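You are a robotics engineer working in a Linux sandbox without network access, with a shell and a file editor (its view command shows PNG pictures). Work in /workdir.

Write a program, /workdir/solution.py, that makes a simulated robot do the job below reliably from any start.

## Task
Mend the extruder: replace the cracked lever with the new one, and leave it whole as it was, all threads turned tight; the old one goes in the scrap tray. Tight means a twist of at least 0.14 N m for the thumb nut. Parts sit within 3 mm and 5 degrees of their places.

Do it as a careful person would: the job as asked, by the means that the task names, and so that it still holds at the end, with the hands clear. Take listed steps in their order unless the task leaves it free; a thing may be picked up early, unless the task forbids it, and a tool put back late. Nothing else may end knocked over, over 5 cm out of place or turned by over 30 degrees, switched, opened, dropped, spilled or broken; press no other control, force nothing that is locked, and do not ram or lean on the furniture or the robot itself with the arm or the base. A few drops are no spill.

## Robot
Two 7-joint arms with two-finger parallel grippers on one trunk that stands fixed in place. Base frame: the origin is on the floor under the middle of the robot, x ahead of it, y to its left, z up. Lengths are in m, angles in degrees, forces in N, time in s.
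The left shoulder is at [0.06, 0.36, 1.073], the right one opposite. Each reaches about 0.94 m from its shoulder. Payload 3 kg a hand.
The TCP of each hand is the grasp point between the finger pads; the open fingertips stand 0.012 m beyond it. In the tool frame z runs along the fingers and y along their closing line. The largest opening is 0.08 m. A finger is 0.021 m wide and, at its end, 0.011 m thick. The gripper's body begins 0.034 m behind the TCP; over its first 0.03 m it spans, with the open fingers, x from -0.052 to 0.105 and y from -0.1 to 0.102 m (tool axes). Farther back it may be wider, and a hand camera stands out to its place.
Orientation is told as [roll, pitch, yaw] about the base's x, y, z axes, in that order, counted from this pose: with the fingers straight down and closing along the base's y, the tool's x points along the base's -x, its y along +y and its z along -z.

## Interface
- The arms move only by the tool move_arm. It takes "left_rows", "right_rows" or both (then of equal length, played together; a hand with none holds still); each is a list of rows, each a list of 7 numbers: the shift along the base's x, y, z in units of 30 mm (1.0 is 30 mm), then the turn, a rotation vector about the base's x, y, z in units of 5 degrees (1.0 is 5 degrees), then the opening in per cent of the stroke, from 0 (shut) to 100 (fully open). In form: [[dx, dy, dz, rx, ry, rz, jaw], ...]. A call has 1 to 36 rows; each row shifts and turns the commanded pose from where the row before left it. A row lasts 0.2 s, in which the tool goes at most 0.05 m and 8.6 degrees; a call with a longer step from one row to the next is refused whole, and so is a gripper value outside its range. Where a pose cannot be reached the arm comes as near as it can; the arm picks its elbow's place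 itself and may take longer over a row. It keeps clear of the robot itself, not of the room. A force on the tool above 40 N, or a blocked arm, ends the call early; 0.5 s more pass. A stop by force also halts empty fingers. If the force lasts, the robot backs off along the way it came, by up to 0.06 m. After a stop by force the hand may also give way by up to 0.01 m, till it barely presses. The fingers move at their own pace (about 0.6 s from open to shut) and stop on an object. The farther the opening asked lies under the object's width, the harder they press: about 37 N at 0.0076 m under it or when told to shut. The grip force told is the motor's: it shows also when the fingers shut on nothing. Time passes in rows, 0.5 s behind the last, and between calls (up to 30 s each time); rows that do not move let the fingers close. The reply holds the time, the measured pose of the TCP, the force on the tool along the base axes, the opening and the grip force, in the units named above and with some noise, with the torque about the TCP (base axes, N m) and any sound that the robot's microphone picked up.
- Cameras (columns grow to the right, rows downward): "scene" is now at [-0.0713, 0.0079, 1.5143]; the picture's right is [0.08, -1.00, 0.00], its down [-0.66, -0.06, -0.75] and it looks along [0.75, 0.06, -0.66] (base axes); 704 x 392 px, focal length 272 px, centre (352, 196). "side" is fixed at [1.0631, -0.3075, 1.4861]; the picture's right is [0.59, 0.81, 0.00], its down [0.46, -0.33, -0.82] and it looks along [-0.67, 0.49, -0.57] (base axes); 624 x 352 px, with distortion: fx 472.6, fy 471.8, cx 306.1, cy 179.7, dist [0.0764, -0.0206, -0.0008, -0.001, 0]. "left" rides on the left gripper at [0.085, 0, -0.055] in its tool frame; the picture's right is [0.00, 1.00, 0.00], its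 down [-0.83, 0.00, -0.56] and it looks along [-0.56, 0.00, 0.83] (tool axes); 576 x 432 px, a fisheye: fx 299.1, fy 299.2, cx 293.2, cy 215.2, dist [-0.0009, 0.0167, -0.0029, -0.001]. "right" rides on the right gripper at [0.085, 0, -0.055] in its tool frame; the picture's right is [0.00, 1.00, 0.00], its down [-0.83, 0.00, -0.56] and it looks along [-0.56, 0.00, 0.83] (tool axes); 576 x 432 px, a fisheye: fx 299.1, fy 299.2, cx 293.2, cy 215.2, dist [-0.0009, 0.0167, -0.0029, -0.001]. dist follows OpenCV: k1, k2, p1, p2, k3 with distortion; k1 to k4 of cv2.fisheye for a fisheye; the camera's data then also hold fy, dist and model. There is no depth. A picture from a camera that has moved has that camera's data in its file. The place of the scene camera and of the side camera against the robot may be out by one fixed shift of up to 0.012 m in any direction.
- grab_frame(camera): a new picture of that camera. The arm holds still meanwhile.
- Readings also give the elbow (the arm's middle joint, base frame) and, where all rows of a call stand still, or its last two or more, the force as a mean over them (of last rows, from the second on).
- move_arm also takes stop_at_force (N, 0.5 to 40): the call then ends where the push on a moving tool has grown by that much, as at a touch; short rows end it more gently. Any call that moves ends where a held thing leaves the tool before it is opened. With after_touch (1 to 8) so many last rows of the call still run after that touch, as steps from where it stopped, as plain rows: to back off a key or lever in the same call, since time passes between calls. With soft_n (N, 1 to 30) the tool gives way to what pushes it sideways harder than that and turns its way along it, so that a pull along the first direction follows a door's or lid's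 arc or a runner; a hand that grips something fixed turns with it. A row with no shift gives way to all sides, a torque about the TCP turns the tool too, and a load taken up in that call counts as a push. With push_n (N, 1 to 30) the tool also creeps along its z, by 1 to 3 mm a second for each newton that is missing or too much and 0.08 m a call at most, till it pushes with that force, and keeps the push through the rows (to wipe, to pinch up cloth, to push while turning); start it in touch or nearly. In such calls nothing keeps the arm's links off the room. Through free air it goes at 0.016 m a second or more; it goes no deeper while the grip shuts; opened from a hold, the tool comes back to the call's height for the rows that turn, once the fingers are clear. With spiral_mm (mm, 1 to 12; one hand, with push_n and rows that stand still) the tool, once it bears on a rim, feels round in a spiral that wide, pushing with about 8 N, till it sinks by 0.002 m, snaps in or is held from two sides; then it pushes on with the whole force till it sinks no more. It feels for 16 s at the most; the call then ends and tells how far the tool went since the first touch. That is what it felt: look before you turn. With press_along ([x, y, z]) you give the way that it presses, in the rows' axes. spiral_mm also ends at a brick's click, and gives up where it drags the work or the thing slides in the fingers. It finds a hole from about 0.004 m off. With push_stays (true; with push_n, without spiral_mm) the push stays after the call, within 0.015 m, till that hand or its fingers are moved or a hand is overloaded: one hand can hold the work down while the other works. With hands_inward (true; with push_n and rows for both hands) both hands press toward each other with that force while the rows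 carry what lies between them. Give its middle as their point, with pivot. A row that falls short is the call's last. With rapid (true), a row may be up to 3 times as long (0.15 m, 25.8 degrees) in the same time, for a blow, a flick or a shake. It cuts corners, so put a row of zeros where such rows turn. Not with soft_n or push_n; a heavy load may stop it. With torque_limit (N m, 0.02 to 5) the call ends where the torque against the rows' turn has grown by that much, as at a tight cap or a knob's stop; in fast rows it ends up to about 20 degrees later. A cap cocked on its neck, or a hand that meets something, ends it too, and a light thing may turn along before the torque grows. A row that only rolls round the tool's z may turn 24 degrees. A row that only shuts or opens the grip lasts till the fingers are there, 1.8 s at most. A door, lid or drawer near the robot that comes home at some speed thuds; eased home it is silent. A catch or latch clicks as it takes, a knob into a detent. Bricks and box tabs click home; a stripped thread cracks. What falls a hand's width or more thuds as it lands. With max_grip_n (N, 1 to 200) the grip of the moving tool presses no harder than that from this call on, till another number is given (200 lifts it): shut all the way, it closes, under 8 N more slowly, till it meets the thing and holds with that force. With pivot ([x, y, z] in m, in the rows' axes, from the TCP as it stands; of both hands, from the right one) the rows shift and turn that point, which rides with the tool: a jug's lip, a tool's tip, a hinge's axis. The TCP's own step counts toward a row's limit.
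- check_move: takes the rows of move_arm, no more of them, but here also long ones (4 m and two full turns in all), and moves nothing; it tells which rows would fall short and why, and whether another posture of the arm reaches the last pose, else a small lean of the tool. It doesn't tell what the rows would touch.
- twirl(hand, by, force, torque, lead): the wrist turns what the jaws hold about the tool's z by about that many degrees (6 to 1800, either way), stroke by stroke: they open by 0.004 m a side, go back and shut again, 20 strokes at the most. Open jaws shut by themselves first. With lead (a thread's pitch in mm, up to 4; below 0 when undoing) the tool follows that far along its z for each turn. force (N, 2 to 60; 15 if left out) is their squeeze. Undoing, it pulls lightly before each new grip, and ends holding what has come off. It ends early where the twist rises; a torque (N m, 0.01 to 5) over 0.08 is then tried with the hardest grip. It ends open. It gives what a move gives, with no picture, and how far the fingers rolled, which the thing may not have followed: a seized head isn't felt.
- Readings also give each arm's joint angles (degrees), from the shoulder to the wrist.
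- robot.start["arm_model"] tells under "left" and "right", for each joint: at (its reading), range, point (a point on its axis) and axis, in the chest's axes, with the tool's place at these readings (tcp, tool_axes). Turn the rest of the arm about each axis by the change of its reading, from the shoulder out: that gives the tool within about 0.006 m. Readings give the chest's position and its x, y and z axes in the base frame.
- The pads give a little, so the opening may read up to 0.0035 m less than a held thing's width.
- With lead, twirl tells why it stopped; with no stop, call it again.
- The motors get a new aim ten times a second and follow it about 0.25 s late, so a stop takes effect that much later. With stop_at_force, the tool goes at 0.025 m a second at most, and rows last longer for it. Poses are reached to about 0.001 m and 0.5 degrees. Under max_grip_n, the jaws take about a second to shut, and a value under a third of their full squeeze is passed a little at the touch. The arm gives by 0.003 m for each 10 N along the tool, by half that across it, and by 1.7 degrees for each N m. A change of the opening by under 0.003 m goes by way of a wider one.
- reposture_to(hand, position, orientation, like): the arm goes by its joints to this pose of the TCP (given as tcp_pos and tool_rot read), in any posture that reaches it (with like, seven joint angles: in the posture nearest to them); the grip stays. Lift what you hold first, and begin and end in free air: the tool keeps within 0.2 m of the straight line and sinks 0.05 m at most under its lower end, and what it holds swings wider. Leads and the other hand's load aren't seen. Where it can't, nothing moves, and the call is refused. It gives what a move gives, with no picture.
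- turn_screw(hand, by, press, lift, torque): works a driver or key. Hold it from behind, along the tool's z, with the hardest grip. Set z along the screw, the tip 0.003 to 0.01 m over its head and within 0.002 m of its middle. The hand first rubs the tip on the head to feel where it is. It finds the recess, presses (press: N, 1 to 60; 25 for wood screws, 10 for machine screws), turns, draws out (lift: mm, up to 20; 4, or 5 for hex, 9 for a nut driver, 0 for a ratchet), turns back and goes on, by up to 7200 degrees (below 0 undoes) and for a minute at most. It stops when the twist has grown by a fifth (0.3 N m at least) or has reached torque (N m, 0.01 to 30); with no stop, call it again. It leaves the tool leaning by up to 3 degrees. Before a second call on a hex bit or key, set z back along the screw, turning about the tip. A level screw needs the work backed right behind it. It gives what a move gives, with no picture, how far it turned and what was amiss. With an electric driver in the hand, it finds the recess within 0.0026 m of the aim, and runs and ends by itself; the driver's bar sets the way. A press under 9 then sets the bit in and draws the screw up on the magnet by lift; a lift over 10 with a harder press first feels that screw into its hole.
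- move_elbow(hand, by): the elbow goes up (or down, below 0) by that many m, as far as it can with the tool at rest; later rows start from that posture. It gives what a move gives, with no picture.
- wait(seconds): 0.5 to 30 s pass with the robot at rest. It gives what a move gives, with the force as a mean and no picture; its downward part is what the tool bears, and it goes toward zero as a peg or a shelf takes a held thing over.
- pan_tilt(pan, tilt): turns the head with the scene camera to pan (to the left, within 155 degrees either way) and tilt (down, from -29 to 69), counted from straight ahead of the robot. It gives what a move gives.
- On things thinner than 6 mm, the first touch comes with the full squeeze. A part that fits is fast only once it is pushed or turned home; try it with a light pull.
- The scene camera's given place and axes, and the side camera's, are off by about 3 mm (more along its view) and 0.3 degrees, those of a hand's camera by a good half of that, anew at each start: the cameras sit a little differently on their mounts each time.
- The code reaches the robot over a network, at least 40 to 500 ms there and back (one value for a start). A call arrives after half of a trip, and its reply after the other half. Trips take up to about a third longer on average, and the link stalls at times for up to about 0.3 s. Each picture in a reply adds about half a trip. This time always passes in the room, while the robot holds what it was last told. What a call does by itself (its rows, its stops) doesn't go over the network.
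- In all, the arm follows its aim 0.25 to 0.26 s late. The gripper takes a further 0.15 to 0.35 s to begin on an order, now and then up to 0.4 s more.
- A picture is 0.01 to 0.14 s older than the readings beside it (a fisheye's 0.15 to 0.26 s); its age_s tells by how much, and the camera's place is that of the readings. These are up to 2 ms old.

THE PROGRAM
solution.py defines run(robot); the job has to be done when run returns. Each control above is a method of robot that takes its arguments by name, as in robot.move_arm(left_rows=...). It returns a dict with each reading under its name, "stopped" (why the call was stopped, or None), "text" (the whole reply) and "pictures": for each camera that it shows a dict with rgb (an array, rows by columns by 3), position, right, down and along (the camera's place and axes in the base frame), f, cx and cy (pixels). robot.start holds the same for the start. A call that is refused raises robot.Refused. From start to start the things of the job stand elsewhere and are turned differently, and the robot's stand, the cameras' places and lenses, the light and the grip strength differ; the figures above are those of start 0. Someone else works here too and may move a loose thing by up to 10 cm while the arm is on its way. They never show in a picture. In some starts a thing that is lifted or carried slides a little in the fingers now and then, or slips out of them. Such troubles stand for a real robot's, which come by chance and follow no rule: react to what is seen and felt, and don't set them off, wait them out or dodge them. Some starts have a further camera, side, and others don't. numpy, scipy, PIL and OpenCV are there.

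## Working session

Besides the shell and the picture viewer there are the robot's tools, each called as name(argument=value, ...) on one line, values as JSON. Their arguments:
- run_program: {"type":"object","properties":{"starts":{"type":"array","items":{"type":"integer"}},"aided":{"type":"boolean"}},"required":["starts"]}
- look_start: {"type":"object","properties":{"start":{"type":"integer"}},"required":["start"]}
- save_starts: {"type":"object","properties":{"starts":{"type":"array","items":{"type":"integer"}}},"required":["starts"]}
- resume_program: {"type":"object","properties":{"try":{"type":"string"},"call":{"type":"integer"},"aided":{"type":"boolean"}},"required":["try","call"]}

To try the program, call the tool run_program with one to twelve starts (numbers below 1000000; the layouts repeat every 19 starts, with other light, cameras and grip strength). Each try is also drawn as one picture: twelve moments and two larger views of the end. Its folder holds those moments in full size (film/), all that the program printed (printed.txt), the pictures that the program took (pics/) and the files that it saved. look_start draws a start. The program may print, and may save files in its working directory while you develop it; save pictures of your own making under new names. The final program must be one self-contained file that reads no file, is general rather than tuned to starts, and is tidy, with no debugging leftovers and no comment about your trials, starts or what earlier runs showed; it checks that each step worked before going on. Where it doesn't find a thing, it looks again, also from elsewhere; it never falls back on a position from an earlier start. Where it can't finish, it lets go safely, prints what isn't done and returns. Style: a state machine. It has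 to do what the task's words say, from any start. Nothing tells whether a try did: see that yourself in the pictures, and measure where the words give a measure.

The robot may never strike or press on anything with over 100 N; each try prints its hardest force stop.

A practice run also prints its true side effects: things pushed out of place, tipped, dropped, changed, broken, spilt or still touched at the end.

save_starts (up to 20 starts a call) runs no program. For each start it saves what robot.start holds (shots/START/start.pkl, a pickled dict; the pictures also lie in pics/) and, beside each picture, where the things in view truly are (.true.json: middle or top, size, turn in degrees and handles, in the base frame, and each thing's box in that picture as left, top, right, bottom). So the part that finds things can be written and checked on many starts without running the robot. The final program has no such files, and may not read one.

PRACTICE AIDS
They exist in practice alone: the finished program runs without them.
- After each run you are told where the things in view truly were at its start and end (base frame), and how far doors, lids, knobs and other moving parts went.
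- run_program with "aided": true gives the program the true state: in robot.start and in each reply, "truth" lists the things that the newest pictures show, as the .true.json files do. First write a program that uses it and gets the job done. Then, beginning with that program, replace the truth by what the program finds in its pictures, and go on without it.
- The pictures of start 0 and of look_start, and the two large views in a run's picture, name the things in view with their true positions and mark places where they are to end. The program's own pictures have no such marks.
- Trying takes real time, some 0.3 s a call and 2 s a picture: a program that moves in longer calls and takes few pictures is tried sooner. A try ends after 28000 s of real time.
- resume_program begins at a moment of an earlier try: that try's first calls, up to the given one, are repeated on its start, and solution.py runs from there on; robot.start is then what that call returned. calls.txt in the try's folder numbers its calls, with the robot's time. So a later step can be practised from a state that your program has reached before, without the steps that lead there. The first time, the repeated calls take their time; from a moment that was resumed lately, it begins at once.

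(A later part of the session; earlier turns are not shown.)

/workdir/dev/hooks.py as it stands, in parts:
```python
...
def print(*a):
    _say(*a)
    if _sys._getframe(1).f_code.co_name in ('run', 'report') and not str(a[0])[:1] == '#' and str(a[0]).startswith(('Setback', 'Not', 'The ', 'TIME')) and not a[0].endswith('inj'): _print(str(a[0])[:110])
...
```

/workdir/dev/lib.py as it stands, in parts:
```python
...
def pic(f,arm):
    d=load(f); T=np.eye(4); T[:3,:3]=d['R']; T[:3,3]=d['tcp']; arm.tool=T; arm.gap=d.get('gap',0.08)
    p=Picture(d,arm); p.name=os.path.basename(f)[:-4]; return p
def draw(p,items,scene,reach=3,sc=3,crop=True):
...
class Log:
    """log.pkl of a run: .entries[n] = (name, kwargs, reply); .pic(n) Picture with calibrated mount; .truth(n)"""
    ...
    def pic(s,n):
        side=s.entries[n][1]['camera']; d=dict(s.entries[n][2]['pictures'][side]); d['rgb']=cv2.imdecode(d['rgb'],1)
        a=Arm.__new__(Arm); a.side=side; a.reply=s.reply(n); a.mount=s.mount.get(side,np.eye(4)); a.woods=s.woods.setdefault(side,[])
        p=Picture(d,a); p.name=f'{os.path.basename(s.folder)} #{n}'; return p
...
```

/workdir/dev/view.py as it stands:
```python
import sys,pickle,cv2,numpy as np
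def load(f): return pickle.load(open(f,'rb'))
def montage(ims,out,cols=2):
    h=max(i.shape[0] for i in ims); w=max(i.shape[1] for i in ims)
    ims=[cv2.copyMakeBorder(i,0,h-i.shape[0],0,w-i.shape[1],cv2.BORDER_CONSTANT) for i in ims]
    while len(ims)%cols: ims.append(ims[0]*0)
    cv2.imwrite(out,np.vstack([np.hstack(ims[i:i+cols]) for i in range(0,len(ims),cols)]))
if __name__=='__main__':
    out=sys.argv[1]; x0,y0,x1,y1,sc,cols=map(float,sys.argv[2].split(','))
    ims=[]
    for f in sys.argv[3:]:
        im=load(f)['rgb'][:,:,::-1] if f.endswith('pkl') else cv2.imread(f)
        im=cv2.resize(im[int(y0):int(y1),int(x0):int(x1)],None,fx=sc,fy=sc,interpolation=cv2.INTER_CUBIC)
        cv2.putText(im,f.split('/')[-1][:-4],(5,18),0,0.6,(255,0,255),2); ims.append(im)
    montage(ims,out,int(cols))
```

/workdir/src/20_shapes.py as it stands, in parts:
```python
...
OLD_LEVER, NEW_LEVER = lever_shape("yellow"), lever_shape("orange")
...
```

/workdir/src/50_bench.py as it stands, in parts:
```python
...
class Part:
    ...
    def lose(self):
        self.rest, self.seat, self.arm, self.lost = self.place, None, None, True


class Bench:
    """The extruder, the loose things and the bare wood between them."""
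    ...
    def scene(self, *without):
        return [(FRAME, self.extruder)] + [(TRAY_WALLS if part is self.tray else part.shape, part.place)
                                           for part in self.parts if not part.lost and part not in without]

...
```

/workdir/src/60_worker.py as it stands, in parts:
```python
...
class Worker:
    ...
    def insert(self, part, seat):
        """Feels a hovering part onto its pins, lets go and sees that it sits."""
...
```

run_program(starts=[41,43,44,45,46,47,48,49], aided=true)

```text
start 41: the program ran to its end; ended at 454 s after 264 calls; force stops 0; side effects: none; picture: runs/019_start41/film.png
truly, at the start (base frame, m): new lever middle [0.469, -0.04, 0.906], turned -137.0 degrees; extruder cover middle [0.595, 0.013, 0.975], turned -135.0 degrees; thumb nut middle [0.605, 0.045, 0.979], turned -135.0 degrees; thumb nut middle [0.563, 0.003, 0.979], turned -135.0 degrees; cracked lever middle [0.592, -0.009, 0.96], turned -135.0 degrees; scrap tray top [0.55, -0.119, 0.904], turned 80.0 degrees; glass cleaner bottle trigger middle [0.807, -0.452, 1.08], turned to -0.0 degrees (shut 0.0, open 20.0); scrap tray middle [0.55, -0.119, 0.911], turned 80.0 degrees; cleaning cloth middle [0.725, -0.261, 0.901]; glass cleaner bottle middle [0.82, -0.424, 1.012], turned 65.0 degrees; printed cube middle [0.76, -0.103, 0.91], turned 13.0 degrees; printed cube middle [0.803, -0.145, 0.91], turned 50.0 degrees
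truly, at the end (base frame, m): new lever middle [0.592, -0.01, 0.96], turned -134.0 degrees; extruder cover middle [0.741, 0.109, 0.906], turned -22.0 degrees; drive gear middle [0.593, 0.016, 0.96], turned -135.0 degrees; thumb nut middle [0.647, 0.129, 0.906], turned 163.0 degrees; thumb nut middle [0.69, 0.081, 0.906], turned 133.0 degrees; cracked lever middle [0.549, -0.117, 0.91], turned -100.0 degrees; scrap tray top [0.55, -0.119, 0.904], turned 80.0 degrees
truly, parts that move: glass cleaner bottle trigger turns from 0 (shut) to 20 (open) degrees: -0 at the start, -0 to -0 on the way, -0 at the end
DROP #144 cover uv [-52.  -5.  96.]
  found #162 uv [-174.   34.   16.] lean 17 
Setback (refit the cover): the fingers missed the cover
Setback (refit the cover): the fingers missed the cover
Setback (refit the cover): the fingers missed the cover
Setback (refit the cover): the fingers missed the cover
Setback (refit the cover): the fingers missed the cover
Setback (refit the cover): the fingers missed the cover
Setback (refit the cover): the fingers missed the cover
Not done: refit the cover; tighten the thumb nuts; inspect the work

start 43: the program ran to its end; ended at 599 s after 291 calls; force stops 0; side effects: none; picture: runs/019_start43/film.png
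truly, at the start (base frame, m): new lever middle [0.832, 0.05, 0.906], turned 163.0 degrees; extruder cover middle [0.737, 0.013, 0.975], turned -135.0 degrees; thumb nut middle [0.747, 0.045, 0.979], turned -135.0 degrees; thumb nut middle [0.704, 0.003, 0.979], turned -135.0 degrees; cracked lever middle [0.733, -0.009, 0.96], turned -135.0 degrees; scrap tray top [0.769, -0.136, 0.904], turned -142.0 degrees; scrap tray middle [0.769, -0.136, 0.911], turned -142.0 degrees
truly, at the end (base frame, m): new lever middle [0.832, 0.05, 0.906], turned 163.0 degrees; extruder cover middle [0.661, -0.099, 0.908], turned -120.0 degrees; drive gear middle [0.734, 0.016, 0.96], turned -135.0 degrees; thumb nut middle [0.612, -0.02, 0.906], turned -137.0 degrees; thumb nut middle [0.597, -0.082, 0.906], turned 162.0 degrees; cracked lever middle [0.733, -0.009, 0.96], turned -135.0 degrees; scrap tray top [0.769, -0.136, 0.904], turned -142.0 degrees
Setback (put the cracked lever in the scrap tray): the cracked lever is not where it was
  found #185 uv [17. 12. 59.] lean 5 
Setback (put the cracked lever in the scrap tray): the cracked lever is not where it was
  found #205 uv [17. 12. 59.] lean 4 
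Setback (put the cracked lever in the scrap tray): the cracked lever is not where it was
  found #225 uv [17. 12. 59.] lean 5 
Setback (put the cracked lever in the scrap tray): the cracked lever is not where it was
  found #245 uv [17. 13. 58.] lean 5 
Setback (put the cracked lever in the scrap tray): the cracked lever is not where it was
  found #265 uv [17. 12. 59.] lean 4 
Setback (put the cracked lever in the scrap tray): the cracked lever is not where it was
  found #285 uv [17. 13. 59.] lean 3 (-20, 15, 54)
Setback (put the cracked lever in the scrap tray): the cracked lever is not where it was
Not done: put the cracked lever in the scrap tray; fit the new lever; refit the cover; tighten the thumb nuts;

start 44: the program ran to its end; ended at 520 s after 306 calls; force stops 0; side effects: none; picture: runs/019_start44/film.png
truly, at the start (base frame, m): new lever middle [0.467, -0.15, 0.906], turned -44.0 degrees; extruder cover middle [0.595, -0.058, 0.975], turned -135.0 degrees; drive gear middle [0.593, -0.055, 0.96], turned -135.0 degrees; thumb nut middle [0.605, -0.025, 0.979], turned -135.0 degrees; thumb nut middle [0.563, -0.068, 0.979], turned -135.0 degrees; cracked lever middle [0.592, -0.08, 0.96], turned -135.0 degrees; scrap tray top [0.602, -0.165, 0.904], turned -138.0 degrees; glass cleaner bottle trigger middle [0.807, -0.523, 1.08], turned to -0.0 degrees (shut 0.0, open 20.0); cleaning cloth middle [0.725, -0.332, 0.901]; scrap tray middle [0.602, -0.165, 0.911], turned -138.0 degrees; glass cleaner bottle middle [0.82, -0.495, 1.012], turned 65.0 degrees; printed cube middle [0.76, -0.173, 0.91], turned 13.0 degrees; printed cube middle [0.803, -0.216, 0.91], turned 50.0 degrees; printed knob middle [0.866, -0.265,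 0.913], turned 87.0 degrees; printed block middle [0.884, -0.389, 0.917], turned -135.0 degrees; sanding block middle [0.827, -0.148, 0.915], turned -55.0 degrees
truly, at the end (base frame, m): new lever middle [0.592, -0.08, 0.96], turned -135.0 degrees; extruder cover middle [0.681, -0.105, 0.913], turned -147.0 degrees; drive gear middle [0.593, -0.055, 0.96], turned -135.0 degrees; thumb nut middle [0.713, -0.107, 0.906], turned -141.0 degrees; thumb nut middle [0.63, 0.03, 0.906], turned 4.0 degrees; cracked lever middle [0.601, -0.163, 0.91], turned -139.0 degrees; scrap tray top [0.602, -0.166, 0.904], turned -138.0 degrees
truly, parts that move: glass cleaner bottle trigger turns from 0 (shut) to 20 (open) degrees: -0 at the start, -0 to -0 on the way, -0 at the end
DROP #127 thumb nut uv [-85. -38.  65.]
  found #148 uv [-87. -38.   5.] lean 1 
DROP #159 cover uv [ 1. -2. 97.]
  found #177 uv [-29.  93.  23.] lean 10 
Setback (refit the cover): the fingers missed the cover
Setback (refit the cover): the fingers missed the cover
Setback (refit the cover): the fingers missed the cover
Setback (refit the cover): the fingers missed the cover
Setback (refit the cover): the fingers missed the cover
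Setback (refit the cover): the fingers missed the cover
Setback (refit the cover): the fingers missed the cover
Not done: refit the cover; tighten the thumb nuts; inspect the work

start 45: the program ran to its end; ended at 399 s after 194 calls; force stops 0; side effects: none; picture: runs/019_start45/film.png
truly, at the start (base frame, m): new lever middle [0.711, 0.047, 0.906], turned -43.0 degrees; extruder cover middle [0.631, 0.119, 0.975], turned -135.0 degrees; thumb nut middle [0.641, 0.151, 0.979], turned -135.0 degrees; thumb nut middle [0.598, 0.109, 0.979], turned -135.0 degrees; cracked lever middle [0.627, 0.097, 0.96], turned -135.0 degrees; scrap tray top [0.547, 0.018, 0.904], turned -9.0 degrees; glass cleaner bottle trigger middle [0.843, -0.346, 1.08], turned to -0.0 degrees (shut 0.0, open 20.0); cleaning cloth middle [0.76, -0.155, 0.901]; glass cleaner bottle middle [0.856, -0.318, 1.012], turned 65.0 degrees; scrap tray middle [0.547, 0.018, 0.911], turned -9.0 degrees; printed cube middle [0.795, 0.004, 0.91], turned 13.0 degrees; printed cube middle [0.838, -0.039, 0.91], turned 50.0 degrees; printed knob middle [0.902, -0.088, 0.913], turned 87.0 degrees; printed block middle [0.919, -0.212, 0.917], turned -135.0 degrees; wing nut middle [0.979, -0.401, 1.117], turned -128.0 degrees; sanding block middle [0.863, 0.028, 0.915], turned -55.0 degrees
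truly, at the end (base frame, m): new lever middle [0.711, 0.047, 0.906], turned -43.0 degrees; extruder cover middle [0.76, 0.278, 0.908], turned -60.0 degrees; drive gear middle [0.628, 0.122, 0.96], turned -135.0 degrees; thumb nut middle [0.68, 0.247, 0.906], turned 163.0 degrees; thumb nut middle [0.743, 0.293, 0.912], turned -149.0 degrees; cracked lever middle [0.584, 0.059, 0.913], turned 174.0 degrees; scrap tray top [0.547, 0.018, 0.904], turned -9.0 degrees; measuring jug middle [0.637, -0.65, 1.032], turned 15.0 degrees
truly, parts that move: glass cleaner bottle trigger turns from 0 (shut) to 20 (open) degrees: -0 at the start, -0 to -0 on the way, -0 at the end
DROP #122 thumb nut uv [-38.  -3. 100.]
  found #143 uv [-126.  -56.    5.] lean 5 
DROP #173 cracked lever uv [49. 13. 82.]
  found #193 uv [75.  9. 12.] lean 90 
Setback (put the cracked lever in the scrap tray): there is no way to move the cracked lever
Setback (put the cracked lever in the scrap tray): there is no way to move the cracked lever
Setback (put the cracked lever in the scrap tray): there is no way to move the cracked lever
Setback (put the cracked lever in the scrap tray): there is no way to move the cracked lever
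Setback (put the cracked lever in the scrap tray): there is no way to move the cracked lever
Setback (put the cracked lever in the scrap tray): there is no way to move the cracked lever
Not done: put the cracked lever in the scrap tray; fit the new lever; refit the cover; tighten the thumb nuts;

start 46: the program ran to its end; ended at 1085 s after 579 calls; force stops 1, the hardest at 40 N; side effects: none; picture: runs/019_start46/film.png
truly, at the start (base frame, m): new lever middle [0.552, -0.028, 0.906], turned -2.0 degrees; extruder cover middle [0.666, 0.084, 0.975], turned -135.0 degrees; thumb nut middle [0.676, 0.116, 0.979], turned -135.0 degrees; thumb nut middle [0.634, 0.074, 0.979], turned -135.0 degrees; cracked lever middle [0.663, 0.062, 0.96], turned -135.0 degrees; scrap tray top [0.72, -0.03, 0.904], turned -135.0 degrees; cleaning cloth middle [0.796, -0.191, 0.901]; glass cleaner bottle trigger middle [0.878, -0.381, 1.08], turned to -0.0 degrees (shut 0.0, open 20.0); scrap tray middle [0.72, -0.03, 0.911], turned -135.0 degrees; glass cleaner bottle middle [0.891, -0.353, 1.012], turned 65.0 degrees; printed cube middle [0.831, -0.032, 0.91], turned 13.0 degrees; printed cube middle [0.873, -0.074, 0.91], turned 50.0 degrees; printed knob middle [0.937, -0.124, 0.913], turned 87.0 degrees; sanding block middle [0.898, -0.007, 0.915], turned -55.0 degrees; printed block middle [0.955, -0.247, 0.917], turned -135.0 degrees
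truly, at the end (base frame, m): new lever middle [0.663, 0.061, 0.96], turned -135.0 degrees; extruder cover middle [0.666, 0.083, 0.975], turned -135.0 degrees; thumb nut middle [0.676, 0.116, 0.979], turned -92.0 degrees; thumb nut middle [0.524, 0.015, 0.91], turned 93.0 degrees; cracked lever middle [0.721, -0.028, 0.91], turned -135.0 degrees; scrap tray top [0.72, -0.03, 0.904], turned -135.0 degrees
truly, parts that move: glass cleaner bottle trigger turns from 0 (shut) to 20 (open) degrees: -0 at the start, -0 to -0 on the way, -0 at the end; middle right small parts cabinet drawer slides from 0 (shut) to 125 (open) mm: 0 at the start, 0 to 0 on the way, 0 at the end; bottom right small parts cabinet drawer slides from 0 (shut) to 125 (open) mm: 0 at the start, 0 to 0 on the way, 0 at the end
DROP #68 thumb nut uv [ 19. -27. 101.]
  found #86 uv [  3. -23.  79.] lean 2 
DROP #94 thumb nut uv [116. -50.  59.]
  found #115 uv [115. -51.   5.] lean 2 
DROP #234 cover uv [-84. -12.  96.]
  found #252 uv [-92.  -8.  19.] lean 16 
DROP #282 thumb nut uv [-14. -20.  94.]
  found #300 uv [ 11. -25.  79.] lean 6 
Setback (tighten the thumb nuts): stopped in row 4 (left hand): the force on the tool changed by as much as wa
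DROP #367 thumb nut uv [ 30. -16.  99.]
  found #385 uv [ -2. -14.  80.] lean 7 
DROP #395 thumb nut uv [ 65. -35.  90.]
  found #529 uv [-36. 259.  14.] lean 12 
Setback (tighten the thumb nuts): the thumb nut is not where it was
  found #551 uv [-36. 259.  14.] lean 14 
Setback (tighten the thumb nuts): the thumb nut is not where it was
  found #573 uv [-38. 259.  12.] lean 12 
Setback (tighten the thumb nuts): the thumb nut is not where it was
Not done: tighten the thumb nuts; inspect the work

start 47: the program ran to its end; ended at 527 s after 266 calls; force stops 0; side effects: none; picture: runs/019_start47/film.png
truly, at the start (base frame, m): new lever middle [0.58, 0.118, 0.906], turned -108.0 degrees; extruder cover middle [0.631, 0.048, 0.975], turned -135.0 degrees; drive gear middle [0.628, 0.051, 0.96], turned -135.0 degrees; thumb nut middle [0.641, 0.081, 0.979], turned -135.0 degrees; thumb nut middle [0.598, 0.038, 0.979], turned -135.0 degrees; cracked lever middle [0.627, 0.026, 0.96], turned -135.0 degrees; scrap tray top [0.639, -0.075, 0.904], turned -143.0 degrees; cleaning cloth middle [0.76, -0.226, 0.901]; glass cleaner bottle middle [0.856, -0.389, 1.012], turned 65.0 degrees; scrap tray middle [0.639, -0.075, 0.911], turned -143.0 degrees; printed cube middle [0.838, -0.11, 0.91], turned 50.0 degrees; printed cube middle [0.795, -0.067, 0.91], turned 13.0 degrees; printed block middle [0.919, -0.283, 0.917], turned -135.0 degrees; printed knob middle [0.902, -0.159, 0.913], turned 87.0 degrees; wing nut middle [0.979, -0.472, 1.117], turned -128.0 degrees; sanding block middle [0.863, -0.042, 0.915], turned -55.0 degrees
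truly, at the end (base frame, m): new lever middle [0.67, 0.111, 0.908], turned -22.0 degrees; extruder cover middle [0.802, 0.029, 0.906], turned -133.0 degrees; drive gear middle [0.628, 0.051, 0.96], turned -135.0 degrees; thumb nut middle [0.507, -0.015, 0.906], turned 132.0 degrees; thumb nut middle [0.666, 0.138, 0.906], turned -45.0 degrees; cracked lever middle [0.641, -0.072, 0.91], turned -143.0 degrees; scrap tray top [0.639, -0.075, 0.904], turned -143.0 degrees
DROP #120 thumb nut uv [-40. -33.  94.]
  found #138 uv [ -9. -26.  79.] lean 1 
DROP #148 thumb nut uv [-85. -38.  62.]
  found #169 uv [-87. -38.   6.] lean 2 
DROP #180 cover uv [-33.  -4.  96.]
  found #198 uv [-108.  138.   16.] lean 18 
DROP #243 new lever uv [ 2. 10. 93.]
  found #264 uv [-72. -17.  10.] lean 90 
Setback (fit the new lever): there is no way to move the new lever
Setback (fit the new lever): there is no way to move the new lever
Setback (fit the new lever): there is no way to move the new lever
Setback (fit the new lever): there is no way to move the new lever
Setback (fit the new lever): there is no way to move the new lever
Setback (fit the new lever): there is no way to move the new lever
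Not done: fit the new lever; refit the cover; tighten the thumb nuts; inspect the work

start 48: the program ran to its end; ended at 494 s after 286 calls; force stops 0; side effects: none; picture: runs/019_start48/film.png
truly, at the start (base frame, m): new lever middle [0.79, 0.159, 0.906], turned 0.0 degrees; extruder cover middle [0.701, 0.048, 0.975], turned -135.0 degrees; thumb nut middle [0.711, 0.081, 0.979], turned -135.0 degrees; thumb nut middle [0.669, 0.038, 0.979], turned -135.0 degrees; cracked lever middle [0.698, 0.026, 0.96], turned -135.0 degrees; scrap tray top [0.739, -0.062, 0.904], turned 52.0 degrees; scrap tray middle [0.739, -0.062, 0.911], turned 52.0 degrees; glass cleaner bottle trigger middle [0.913, -0.417, 1.08], turned to -0.0 degrees (shut 0.0, open 20.0); cleaning cloth middle [0.831, -0.226, 0.901]
truly, at the end (base frame, m): new lever middle [0.698, 0.026, 0.96], turned -135.0 degrees; extruder cover middle [0.737, -0.029, 0.918], turned -126.0 degrees; drive gear middle [0.699, 0.051, 0.96], turned -135.0 degrees; thumb nut middle [0.576, -0.014, 0.906], turned 133.0 degrees; thumb nut middle [0.593, -0.078, 0.906], turned 162.0 degrees; cracked lever middle [0.751, -0.068, 0.91], turned -125.0 degrees; scrap tray top [0.753, -0.071, 0.904], turned 54.0 degrees
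truly, parts that move: glass cleaner bottle trigger turns from 0 (shut) to 20 (open) degrees: -0 at the start, -0 to -0 on the way, -0 at the end
DROP #227 cover uv [ 0.  0. 99.]
  found #245 uv [32. 60. 28.] lean 32 
Setback (refit the cover): the fingers missed the cover
Setback (refit the cover): the fingers missed the cover
Setback (refit the cover): the fingers missed the cover
Setback (refit the cover): the fingers missed the cover
Setback (refit the cover): there is no way to move the cover
Setback (refit the cover): there is no way to move the cover
Not done: refit the cover; tighten the thumb nuts; inspect the work

start 49: the program ran to its end; ended at 548 s after 294 calls; force stops 0; side effects: none; picture: runs/019_start49/film.png
truly, at the start (base frame, m): new lever middle [0.651, 0.08, 0.906], turned -44.0 degrees; extruder cover middle [0.595, 0.013, 0.975], turned -135.0 degrees; thumb nut middle [0.605, 0.045, 0.979], turned -135.0 degrees; thumb nut middle [0.563, 0.003, 0.979], turned -135.0 degrees; cracked lever middle [0.592, -0.009, 0.96], turned -135.0 degrees; scrap tray top [0.518, -0.084, 0.904], turned 83.0 degrees; scrap tray middle [0.518, -0.084, 0.911], turned 83.0 degrees; glass cleaner bottle trigger middle [0.807, -0.452, 1.08], turned to -0.0 degrees (shut 0.0, open 20.0); cleaning cloth middle [0.725, -0.261, 0.901]; printed cube middle [0.76, -0.102, 0.91], turned 13.0 degrees; printed cube middle [0.803, -0.145, 0.91], turned 50.0 degrees; glass cleaner bottle middle [0.82, -0.424, 1.012], turned 65.0 degrees; sanding block middle [0.827, -0.078, 0.915], turned -55.0 degrees; printed knob middle [0.866, -0.194, 0.913], turned 87.0 degrees
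truly, at the end (base frame, m): new lever middle [0.592, -0.01, 0.96], turned -134.0 degrees; extruder cover middle [0.669, -0.062, 0.906], turned -150.0 degrees; drive gear middle [0.593, 0.016, 0.96], turned -135.0 degrees; thumb nut middle [0.678, 0.16, 0.906], turned -167.0 degrees; thumb nut middle [0.696, 0.041, 0.906], turned 110.0 degrees; cracked lever middle [0.517, -0.081, 0.91], turned -135.0 degrees; scrap tray top [0.518, -0.084, 0.904], turned 83.0 degrees
truly, parts that move: glass cleaner bottle trigger turns from 0 (shut) to 20 (open) degrees: -0 at the start, -0 to -0 on the way, -0 at the end
DROP #117 thumb nut uv [-57.   1.  94.]
  found #138 uv [-162.  -46.    6.] lean 4 
DROP #148 cover uv [-0. -0. 96.]
  found #168 uv [  2. 108.  16.] lean 17 
DROP #176 cracked lever uv [123.  11.  45.]
  found #197 uv [122.  10.  11.] lean 8 
Setback (refit the cover): the fingers missed the cover
Setback (refit the cover): the fingers missed the cover
Setback (refit the cover): the fingers missed the cover
Setback (refit the cover): the fingers missed the cover
Setback (refit the cover): the fingers missed the cover
Setback (refit the cover): the fingers missed the cover
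Setback (refit the cover): the fingers missed the cover
Not done: refit the cover; tighten the thumb nuts; inspect the work
```

```bash
cd /workdir && grep -n -m1 -B8 "Setback" runs/019_start43/trace.txt | cut -c1-230; grep -n "fit recognise<hunt" runs/019_start43/trace.txt | head -4 | cut -c1-200; python3 - <<'E'
import sys; sys.path.insert(0,'dev')
from lib import *
L=Log('019_start43'); P={n:L.pic(n) for n in L.frames if n<190}
print([n for n in P if n>160], np.round(L.woods['left'],2)[-6:] if 'left' in L.woods else '',np.round(L.woods.get('right',[]),2)[-6:])
b=Bench(L.E); [q.lose() for q in (*b.nuts,b.cover)]
ns=[n for n in P if n>160]
ims=[]
for n in (ns[0],ns[-2],ns[-1]):
    p=P[n]; ims.append(cv2.resize(np.vstack([draw(p,[(OLD_LEVER,b.old_lever.place)],b.scene(),sc=2,crop=False),cv2.resize(np.repeat(p.share['yellow'][...,None]*255,3,2).astype(np.uint8),None,fx=2,fy=2)]),None,fx=.55,fy=.55,interpolation=cv2.INTER_AREA))
cv2.imwrite('/tmp/a.png',np.hstack(ims))
E
```

```text
194-   fit recognise<sight<put green q 0.97 e 1.6 at [661.1  -98.97 908.77] yaw -120.2 lean 0.2 moved [ 0.11  0.21  0.36 -0.12  0.1  -0.19]
195-Put the cracked lever in the scrap tray
196-   plan direct cracked lever 0.5s cost 1.2 right grip [72.5  0.  13. ] lean [0. 0. 0.] yaw 180 -> uv [ 80.47 124.82   9.61] -7
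197-#165 319.1 R go<rise<travel n2 d[ 0.    0.   75.41] r0 | [ 671.6 -107.3 1027.2] [-0.2, -8.2, 60.0] F[-0.3, -0.7, 0.3] T-0.03 g21.8/0 j3 32 j7 -33
198-#166 320.5 R go<travel<take n3 d[38.9  71.9  -2.19] r-15 | [ 711.   -35.  1025.2] [0.1, -0.2, 44.6] F[0.1, 0.0, 0.7] T0.0 g21.8/0 j3 25 j7 -10
199-#167 321.8 R go<travel<take n3 d[ -0.5   -0.4  -30.19] r0 | [709.7 -35.6 993.3] [-0.2, 0.1, 44.9] F[0.2, -0.1, -0.5] T-0.02 g21.8/0 j3 25 j7 -10
200-#169  R look<take<carry_out
201-   fit recognise<sight<take yellow q 0.36 e -0.7 at [734.58  -8.83 960.05] yaw -134.6 lean 0.0 moved [ 1.11  0.84  0.04  0.02 -0.01  0.74]
202:Setback (put the cracked lever in the scrap tray): the cracked lever is not where it was
216:   fit recognise<hunt<is_known yellow q 0.82 e 2.4 at [733.89  -8.55 958.84] yaw -133.9 lean 4.5 moved [ 0.03  0.41 -0.3  -1.94  4.33  1.15]
217:   fit recognise<hunt<is_known yellow q 0.82 e 2.4 at [733.89  -8.55 958.84] yaw -133.9 lean 4.5 moved [ 0.03  0.41 -0.3  -1.94  4.33  1.15]
218:   fit recognise<hunt<is_known yellow q 0.84 e 2.6 at [733.91  -8.5  958.74] yaw -133.8 lean 5.0 moved [ 0.03  0.45 -0.46 -1.75  5.39  1.18]
219:   fit recognise<hunt<is_known yellow q 0.64 e 1.0 at [736.92 -11.93 959.72] yaw -134.8 lean 178.5 moved [ 0.18  0.2   0.41 -0.18  1.76  0.22]
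[164, 169, 173, 176, 179, 182, 185, 189] [[ 0.09 -0.26]
 [ 0.09 -0.26]
 [ 0.09 -0.27]
 [ 0.09 -0.27]
 [ 0.09 -0.27]
 [ 0.09 -0.27]] [[ 0.13 -0.28]
 [ 0.13 -0.27]
 [ 0.12 -0.27]
 [ 0.12 -0.27]
 [ 0.12 -0.26]
 [ 0.22 -0.54]]
```

View /tmp/a.png

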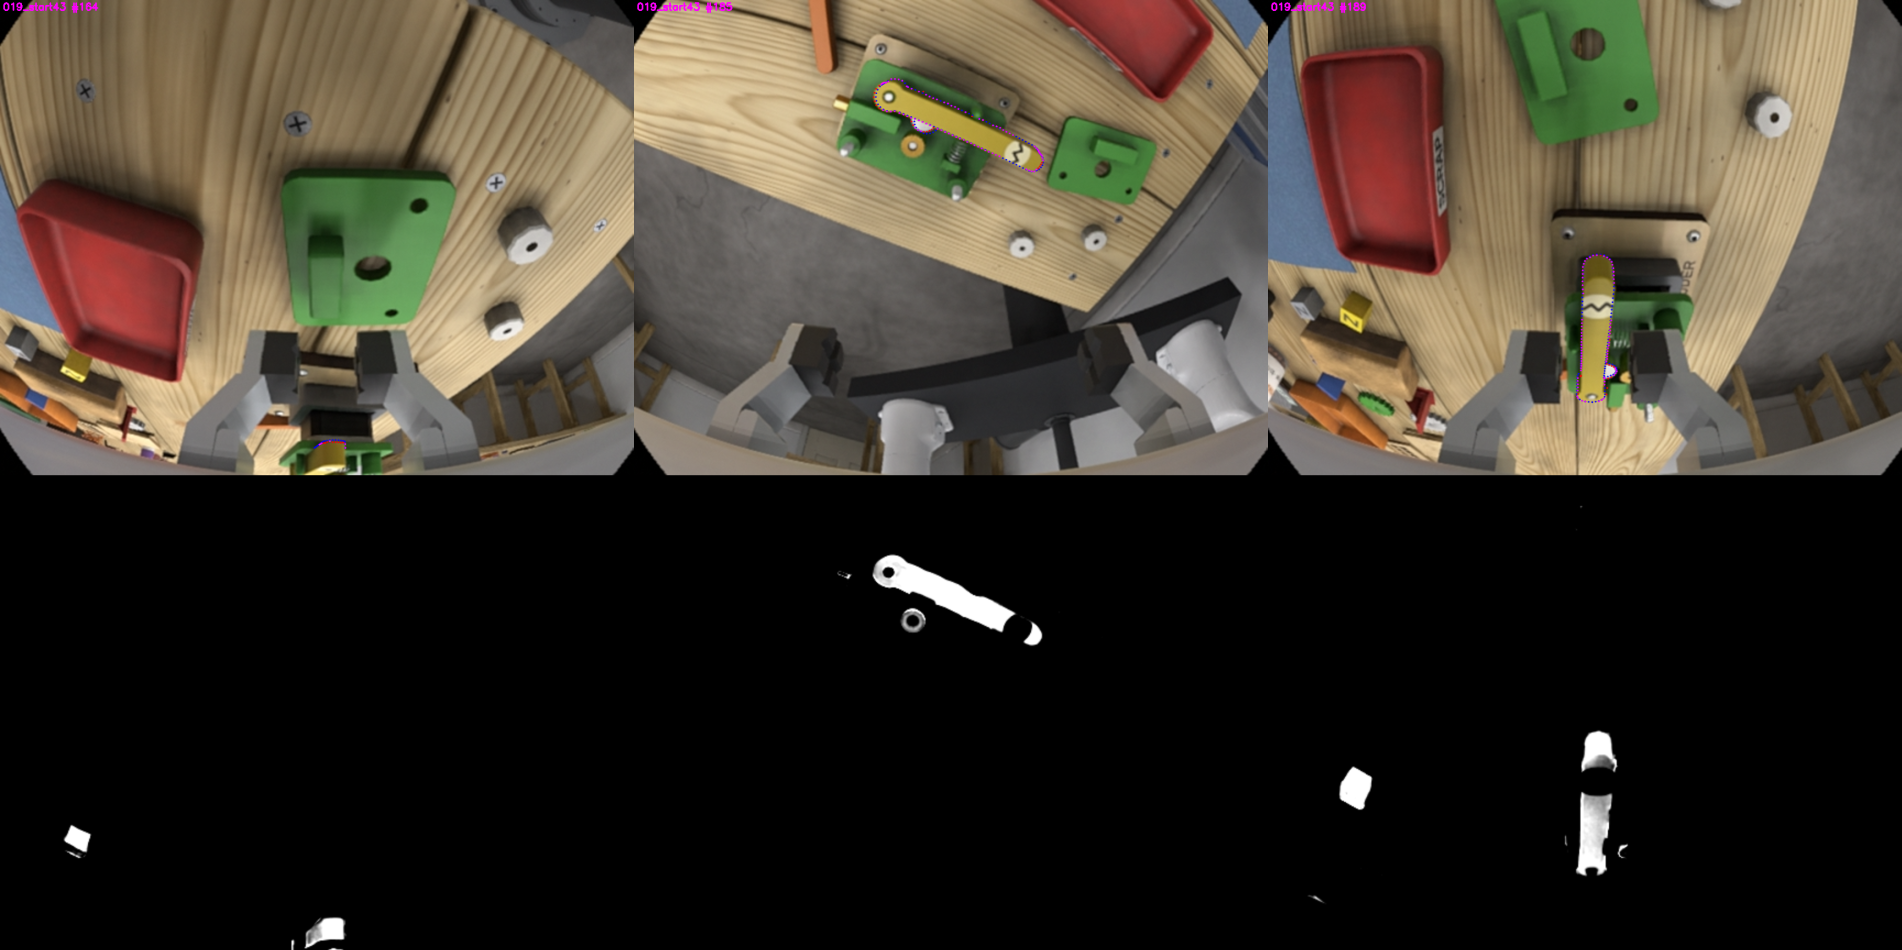

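```bash
cd /workdir && ls && wc -l src/* && cat dev/build.sh && cat src/00_head* src/10_geometry* src/20_shapes*
```

```text
dev
pics
runs
shots
solution.py
src
src_bak_ctx4
start0
v
    8 src/00_head.py
   87 src/10_geometry.py
  152 src/20_shapes.py
  386 src/30_vision.py
  170 src/40_arm.py
  353 src/50_bench.py
  399 src/60_worker.py
  245 src/70_job.py
 1800 total
#!/bin/bash
cd /workdir; cat src/*.py > solution.py
[ "$1" = dev ] && cat dev/hooks.py >> solution.py
[ -n "$2" ] && cat $2 >> solution.py
python3 -c "import ast;ast.parse(open('solution.py').read())" && wc -l solution.py
"""Mends the extruder: the cracked lever goes in the scrap tray and the new one takes its place.

The things are found by fitting their shapes to the hand cameras' pictures. A
state machine undoes the thumb nuts, lifts the cover, swaps the levers, refits
the cover and tightens the nuts. Each step is checked by sight or by feel; one
that did not work is taken up again from what is then seen.
"""

import collections
import enum
import functools
import heapq
import itertools
import math

import cv2
import numpy as np
from scipy import ndimage
from scipy.spatial import ConvexHull
from scipy.spatial.transform import Rotation

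MM = 0.001
UP = np.array([0.0, 0.0, 1.0])
FINGERS_DOWN = np.diag([-1.0, 1.0, -1.0, 1.0])


# ---------------------------------------------------------------------------
# Poses (4 x 4 matrices; lengths in m, angles in degrees)
# ---------------------------------------------------------------------------

def pose(shift=(0, 0, 0), turn=(0, 0, 0)):
    """The pose with this place and this rotation vector."""
    result = np.eye(4)
    result[:3, :3] = cv2.Rodrigues(np.radians(np.array(turn, float)))[0]
    result[:3, 3] = shift
    return result


def flat(x, y, z, yaw=0.0):
    return pose((x, y, z), (0, 0, yaw))


def inverse(frame):
    result = np.eye(4)
    result[:3, :3] = frame[:3, :3].T
    result[:3, 3] = -frame[:3, :3].T @ frame[:3, 3]
    return result


def apply(frame, points):
    return np.asarray(points, float) @ frame[:3, :3].T + frame[:3, 3]


def raised(frame, height):
    return flat(0, 0, height) @ frame


def unit(vectors):
    return vectors / np.maximum(np.linalg.norm(vectors, axis=-1, keepdims=True), 1e-12)


def wrap(angle):
    return (angle + 180) % 360 - 180


def yaw_of(frame):
    return math.degrees(math.atan2(frame[1, 0], frame[0, 0]))


def lean_of(frame):
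    return math.degrees(math.acos(np.clip(frame[2, 2], -1, 1)))


def turn_between(start, end):
    """The rotation vector, in base axes, that turns one pose into the other."""
    return Rotation.from_matrix(end[:3, :3] @ start[:3, :3].T).as_rotvec(degrees=True)


def apart(first, second):
    """The level distance between two poses."""
    return float(np.linalg.norm(first[:2, 3] - second[:2, 3]))


def angle_between(start, end):
    return float(np.linalg.norm(turn_between(start, end)))


def about(point, turn):
    """The motion that turns things about a point."""
    return flat(*point) @ pose(turn=turn) @ flat(*-np.asarray(point))


def ramp(value, low, high):
    return np.clip((value - low) / (high - low), 0, 1)


# ---------------------------------------------------------------------------
# Shapes: every thing is a few upright convex prisms (measures in mm)
# ---------------------------------------------------------------------------

def disc(x, y, radius, corners=24):
    angle = np.arange(corners) * 2 * np.pi / corners
    return np.stack([x + radius * np.cos(angle), y + radius * np.sin(angle)], 1)


def box(x0, x1, y0, y1, radius=0.0):
    """Points whose hull is a rectangle with rounded corners."""
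    return np.vstack([disc(x, y, radius, 16) for x in (x0 + radius, x1 - radius) for y in (y0 + radius, y1 - radius)])


class Solid:
    """One convex piece. Only pieces with a colour are fitted to pictures."""

    colour = None

    def __init__(self, corners):
        self.corners = np.array(corners, float) * MM
        planes = np.unique(ConvexHull(self.corners).equations.round(6), axis=0)
        self.normals, self.offsets = planes[:, :3], -planes[:, 3]

    def entry(self, eyes, rays, margin=0.0):
        """How far each ray goes before it enters the piece, grown by a margin."""
        slope = rays @ self.normals.T
        slope[slope == 0] = 1e-12
        length = (self.offsets + margin - eyes @ self.normals.T) / slope
        near = np.where(slope < 0, length, 0).max(1)
        far = np.where(slope > 0, length, np.inf).min(1)
        return np.where(near < far, near, np.inf)

    def distance(self, points):
        """A lower bound of each point's distance, below zero inside."""
        return (points @ self.normals.T - self.offsets).max(1)


class Prism(Solid):
    """An upright piece, with round holes that are given by middle and radius."""

    def __init__(self, outline, z0, z1, colour=None, holes=()):
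        outline = np.array(outline, float)
        outline = outline[cv2.convexHull(outline.astype(np.float32), returnPoints=False)[:, 0]]
        super().__init__([(x, y, z) for x, y in outline for z in (z0, z1)])
        self.outline, self.z0, self.z1 = outline * MM, z0 * MM, z1 * MM
        self.colour, self.holes = colour, np.array(holes, float).reshape(-1, 3) * MM
        self.edges = self._sample_edges()

    def _sample_edges(self):
        """Points on the edges, each with the normals of its two faces."""
        samples, sides = [], np.roll(self.outline, -1, 0) - self.outline
        walls = unit(np.c_[sides[:, 1], -sides[:, 0], np.zeros(len(sides))])
        count = max(1, round((self.z1 - self.z0) / (2 * MM)))
        heights = self.z0 + (np.arange(count) + 0.5) / count * (self.z1 - self.z0)
        for index, (corner, side) in enumerate(zip(self.outline, sides)):
            count = max(1, round(np.linalg.norm(side) / (2 * MM)))
            for share in (np.arange(count) + 0.5) / count:
                x, y = corner + share * side
                samples.append(((x, y, self.z1), UP, walls[index]))
                samples.append(((x, y, self.z0), -UP, walls[index]))
            samples += [((*corner, z), walls[index - 1], walls[index]) for z in heights]
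        return np.array(samples).transpose(1, 0, 2)

    def shifted(self, x, y, z):
        return Prism(self.outline / MM + (x, y), self.z0 / MM + z, self.z1 / MM + z,
                     self.colour, self.holes / MM + (x, y, 0))

    def rims(self, z):
        """Points round the holes at this height, with the ways into the holes."""
        ring = np.c_[disc(0, 0, 1, 16), np.zeros(16)]
        points = [(x, y, z) + radius * ring for x, y, radius in self.holes]
        return np.reshape(points, (-1, 3)), np.tile(-ring, (len(self.holes), 1))


def corners_of(shape):
    return np.vstack([piece.corners for piece in shape])


def middle_of(shape):
    corners = corners_of(shape)
    return (corners.min(0) + corners.max(0)) / 2


def lying(shape, roll):
    """The place of a shape that rests on a level plane, rolled about its x, over the origin."""
    turned = pose(turn=(roll, 0, 0))
    corners = apply(turned, corners_of(shape))
    x, y, _ = apply(turned, middle_of(shape))
    return flat(-x, -y, -corners[:, 2].min()) @ turned


# The extruder's origin lies on the bench, under the middle of the cover.
STUDS = ((-30, -16), (30, -16))
PIVOT = (-20, 15)
NUT_SEATS = [(*stud, 73) for stud in STUDS]
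COVER_SEAT = (0, 0, 67)
LEVER_SEAT = (*PIVOT, 54)
LEAD, THREAD_LENGTH = 0.8 * MM, 3.3 * MM

FRAME = [
    Prism(box(-55, 55, -45, 45, 5), 0, 6),
    Prism(box(-30, 30, -26, 26), 6, 48),
    Prism(box(-40, 40, -28, 28, 6), 48.3, 54, "green"),
    Prism(box(-37, -10, -2.5, 5.5), 54, 64, "green"),
    Prism(box(-45, -37, -2.5, 5.5), 55, 63),
    Prism(disc(0, -4, 6), 54, 66),
    Prism(box(17, 26, -8, 8), 54, 65),
    Prism(disc(21.5, 23.5, 2, 8), 54, 66),
    Prism(disc(*PIVOT, 2.5, 8), 54, 66),
    *[Prism(disc(*stud, 5.8), 54, 67, "green") for stud in STUDS],
    *[Prism(disc(*stud, 2.3, 8), 67, 78) for stud in STUDS],
]
COVER = [
    Prism(box(-40, 40, -28, 28, 6), 0, 6, "green", [(0, -4, 7), *[(*stud, 3) for stud in STUDS]]),
    Prism(box(-17.8, 17.8, 8.2, 19.8), 6, 16.8, "green"),
]
NUT = [Prism(disc(0, 0, 9.85, 10), 0, 12, "grey", [(0, 0, 2.5)])]
TRAY = [Prism(box(-59.5, 59.5, -37.4, 37.4, 9.2), 4.4, 20.8, "red"), Prism(box(-50, 50, -28, 28), 0, 4)]
TRAY_HALF, TRAY_FLOOR = np.array([60, 37.5]) * MM, 4 * MM
TRAY_WALLS = [Prism(box(*side), 0, 22) for side in (
    (-60, -56, -37, 37), (56, 60, -37, 37), (-60, 60, -37.5, -33.5), (-60, 60, 33.5, 37.5))]


def lever_shape(colour):
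    """Hub with its bore, bar and idler bearing; the origin is on the bore's axis."""
    return [Prism(disc(0, 0, 7.3), 0, 12, colour, [(0, 0, 3.1)]),
            Prism([*disc(78, 0, 5.45), (4, 5.45), (4, -5.45)], 0, 12, colour),
            Prism(disc(21, -5.3, 6.3), 3, 9, "grey")]


OLD_LEVER, NEW_LEVER = lever_shape("yellow"), lever_shape("orange")
EXTRUDER = FRAME + [piece.shifted(*seat) for shape, seat in (
    (COVER, COVER_SEAT), (OLD_LEVER, LEVER_SEAT), (NUT, NUT_SEATS[0]), (NUT, NUT_SEATS[1])) for piece in shape]

# The hand, in the tool's axes: its body, its camera and the wrist.
HAND_BODY = [
    Solid([(side * x, y, z) for side in (1, -1) for x, y, z in (
        (33, -98, -34), (33, 98, -34), (44, -75, -42), (45, 0, -42),
        *[(x, y, z) for z in (-53, -120) for x, y in ((30, -107), (51, -78), (53, 10), (45, 75), (30, 104))])]),
    Prism(box(50, 106, -22, 22), -120, -36),
    Prism(disc(0, 0, 70, 8), -300, -100),
]


@functools.lru_cache(maxsize=None)
def finger_shape(*gaps_mm):
    """The two fingers at an opening, or all the room that they sweep between two."""
    profile = ((0, 12), (0, -9), (8, -34), (27, -34), (27, -22), (13.5, 12))
    return [Solid([(x, side * (gap / 2 + y), z) for gap in gaps_mm for x in (-10.5, 10.5) for y, z in profile])
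            for side in (1, -1)]
```

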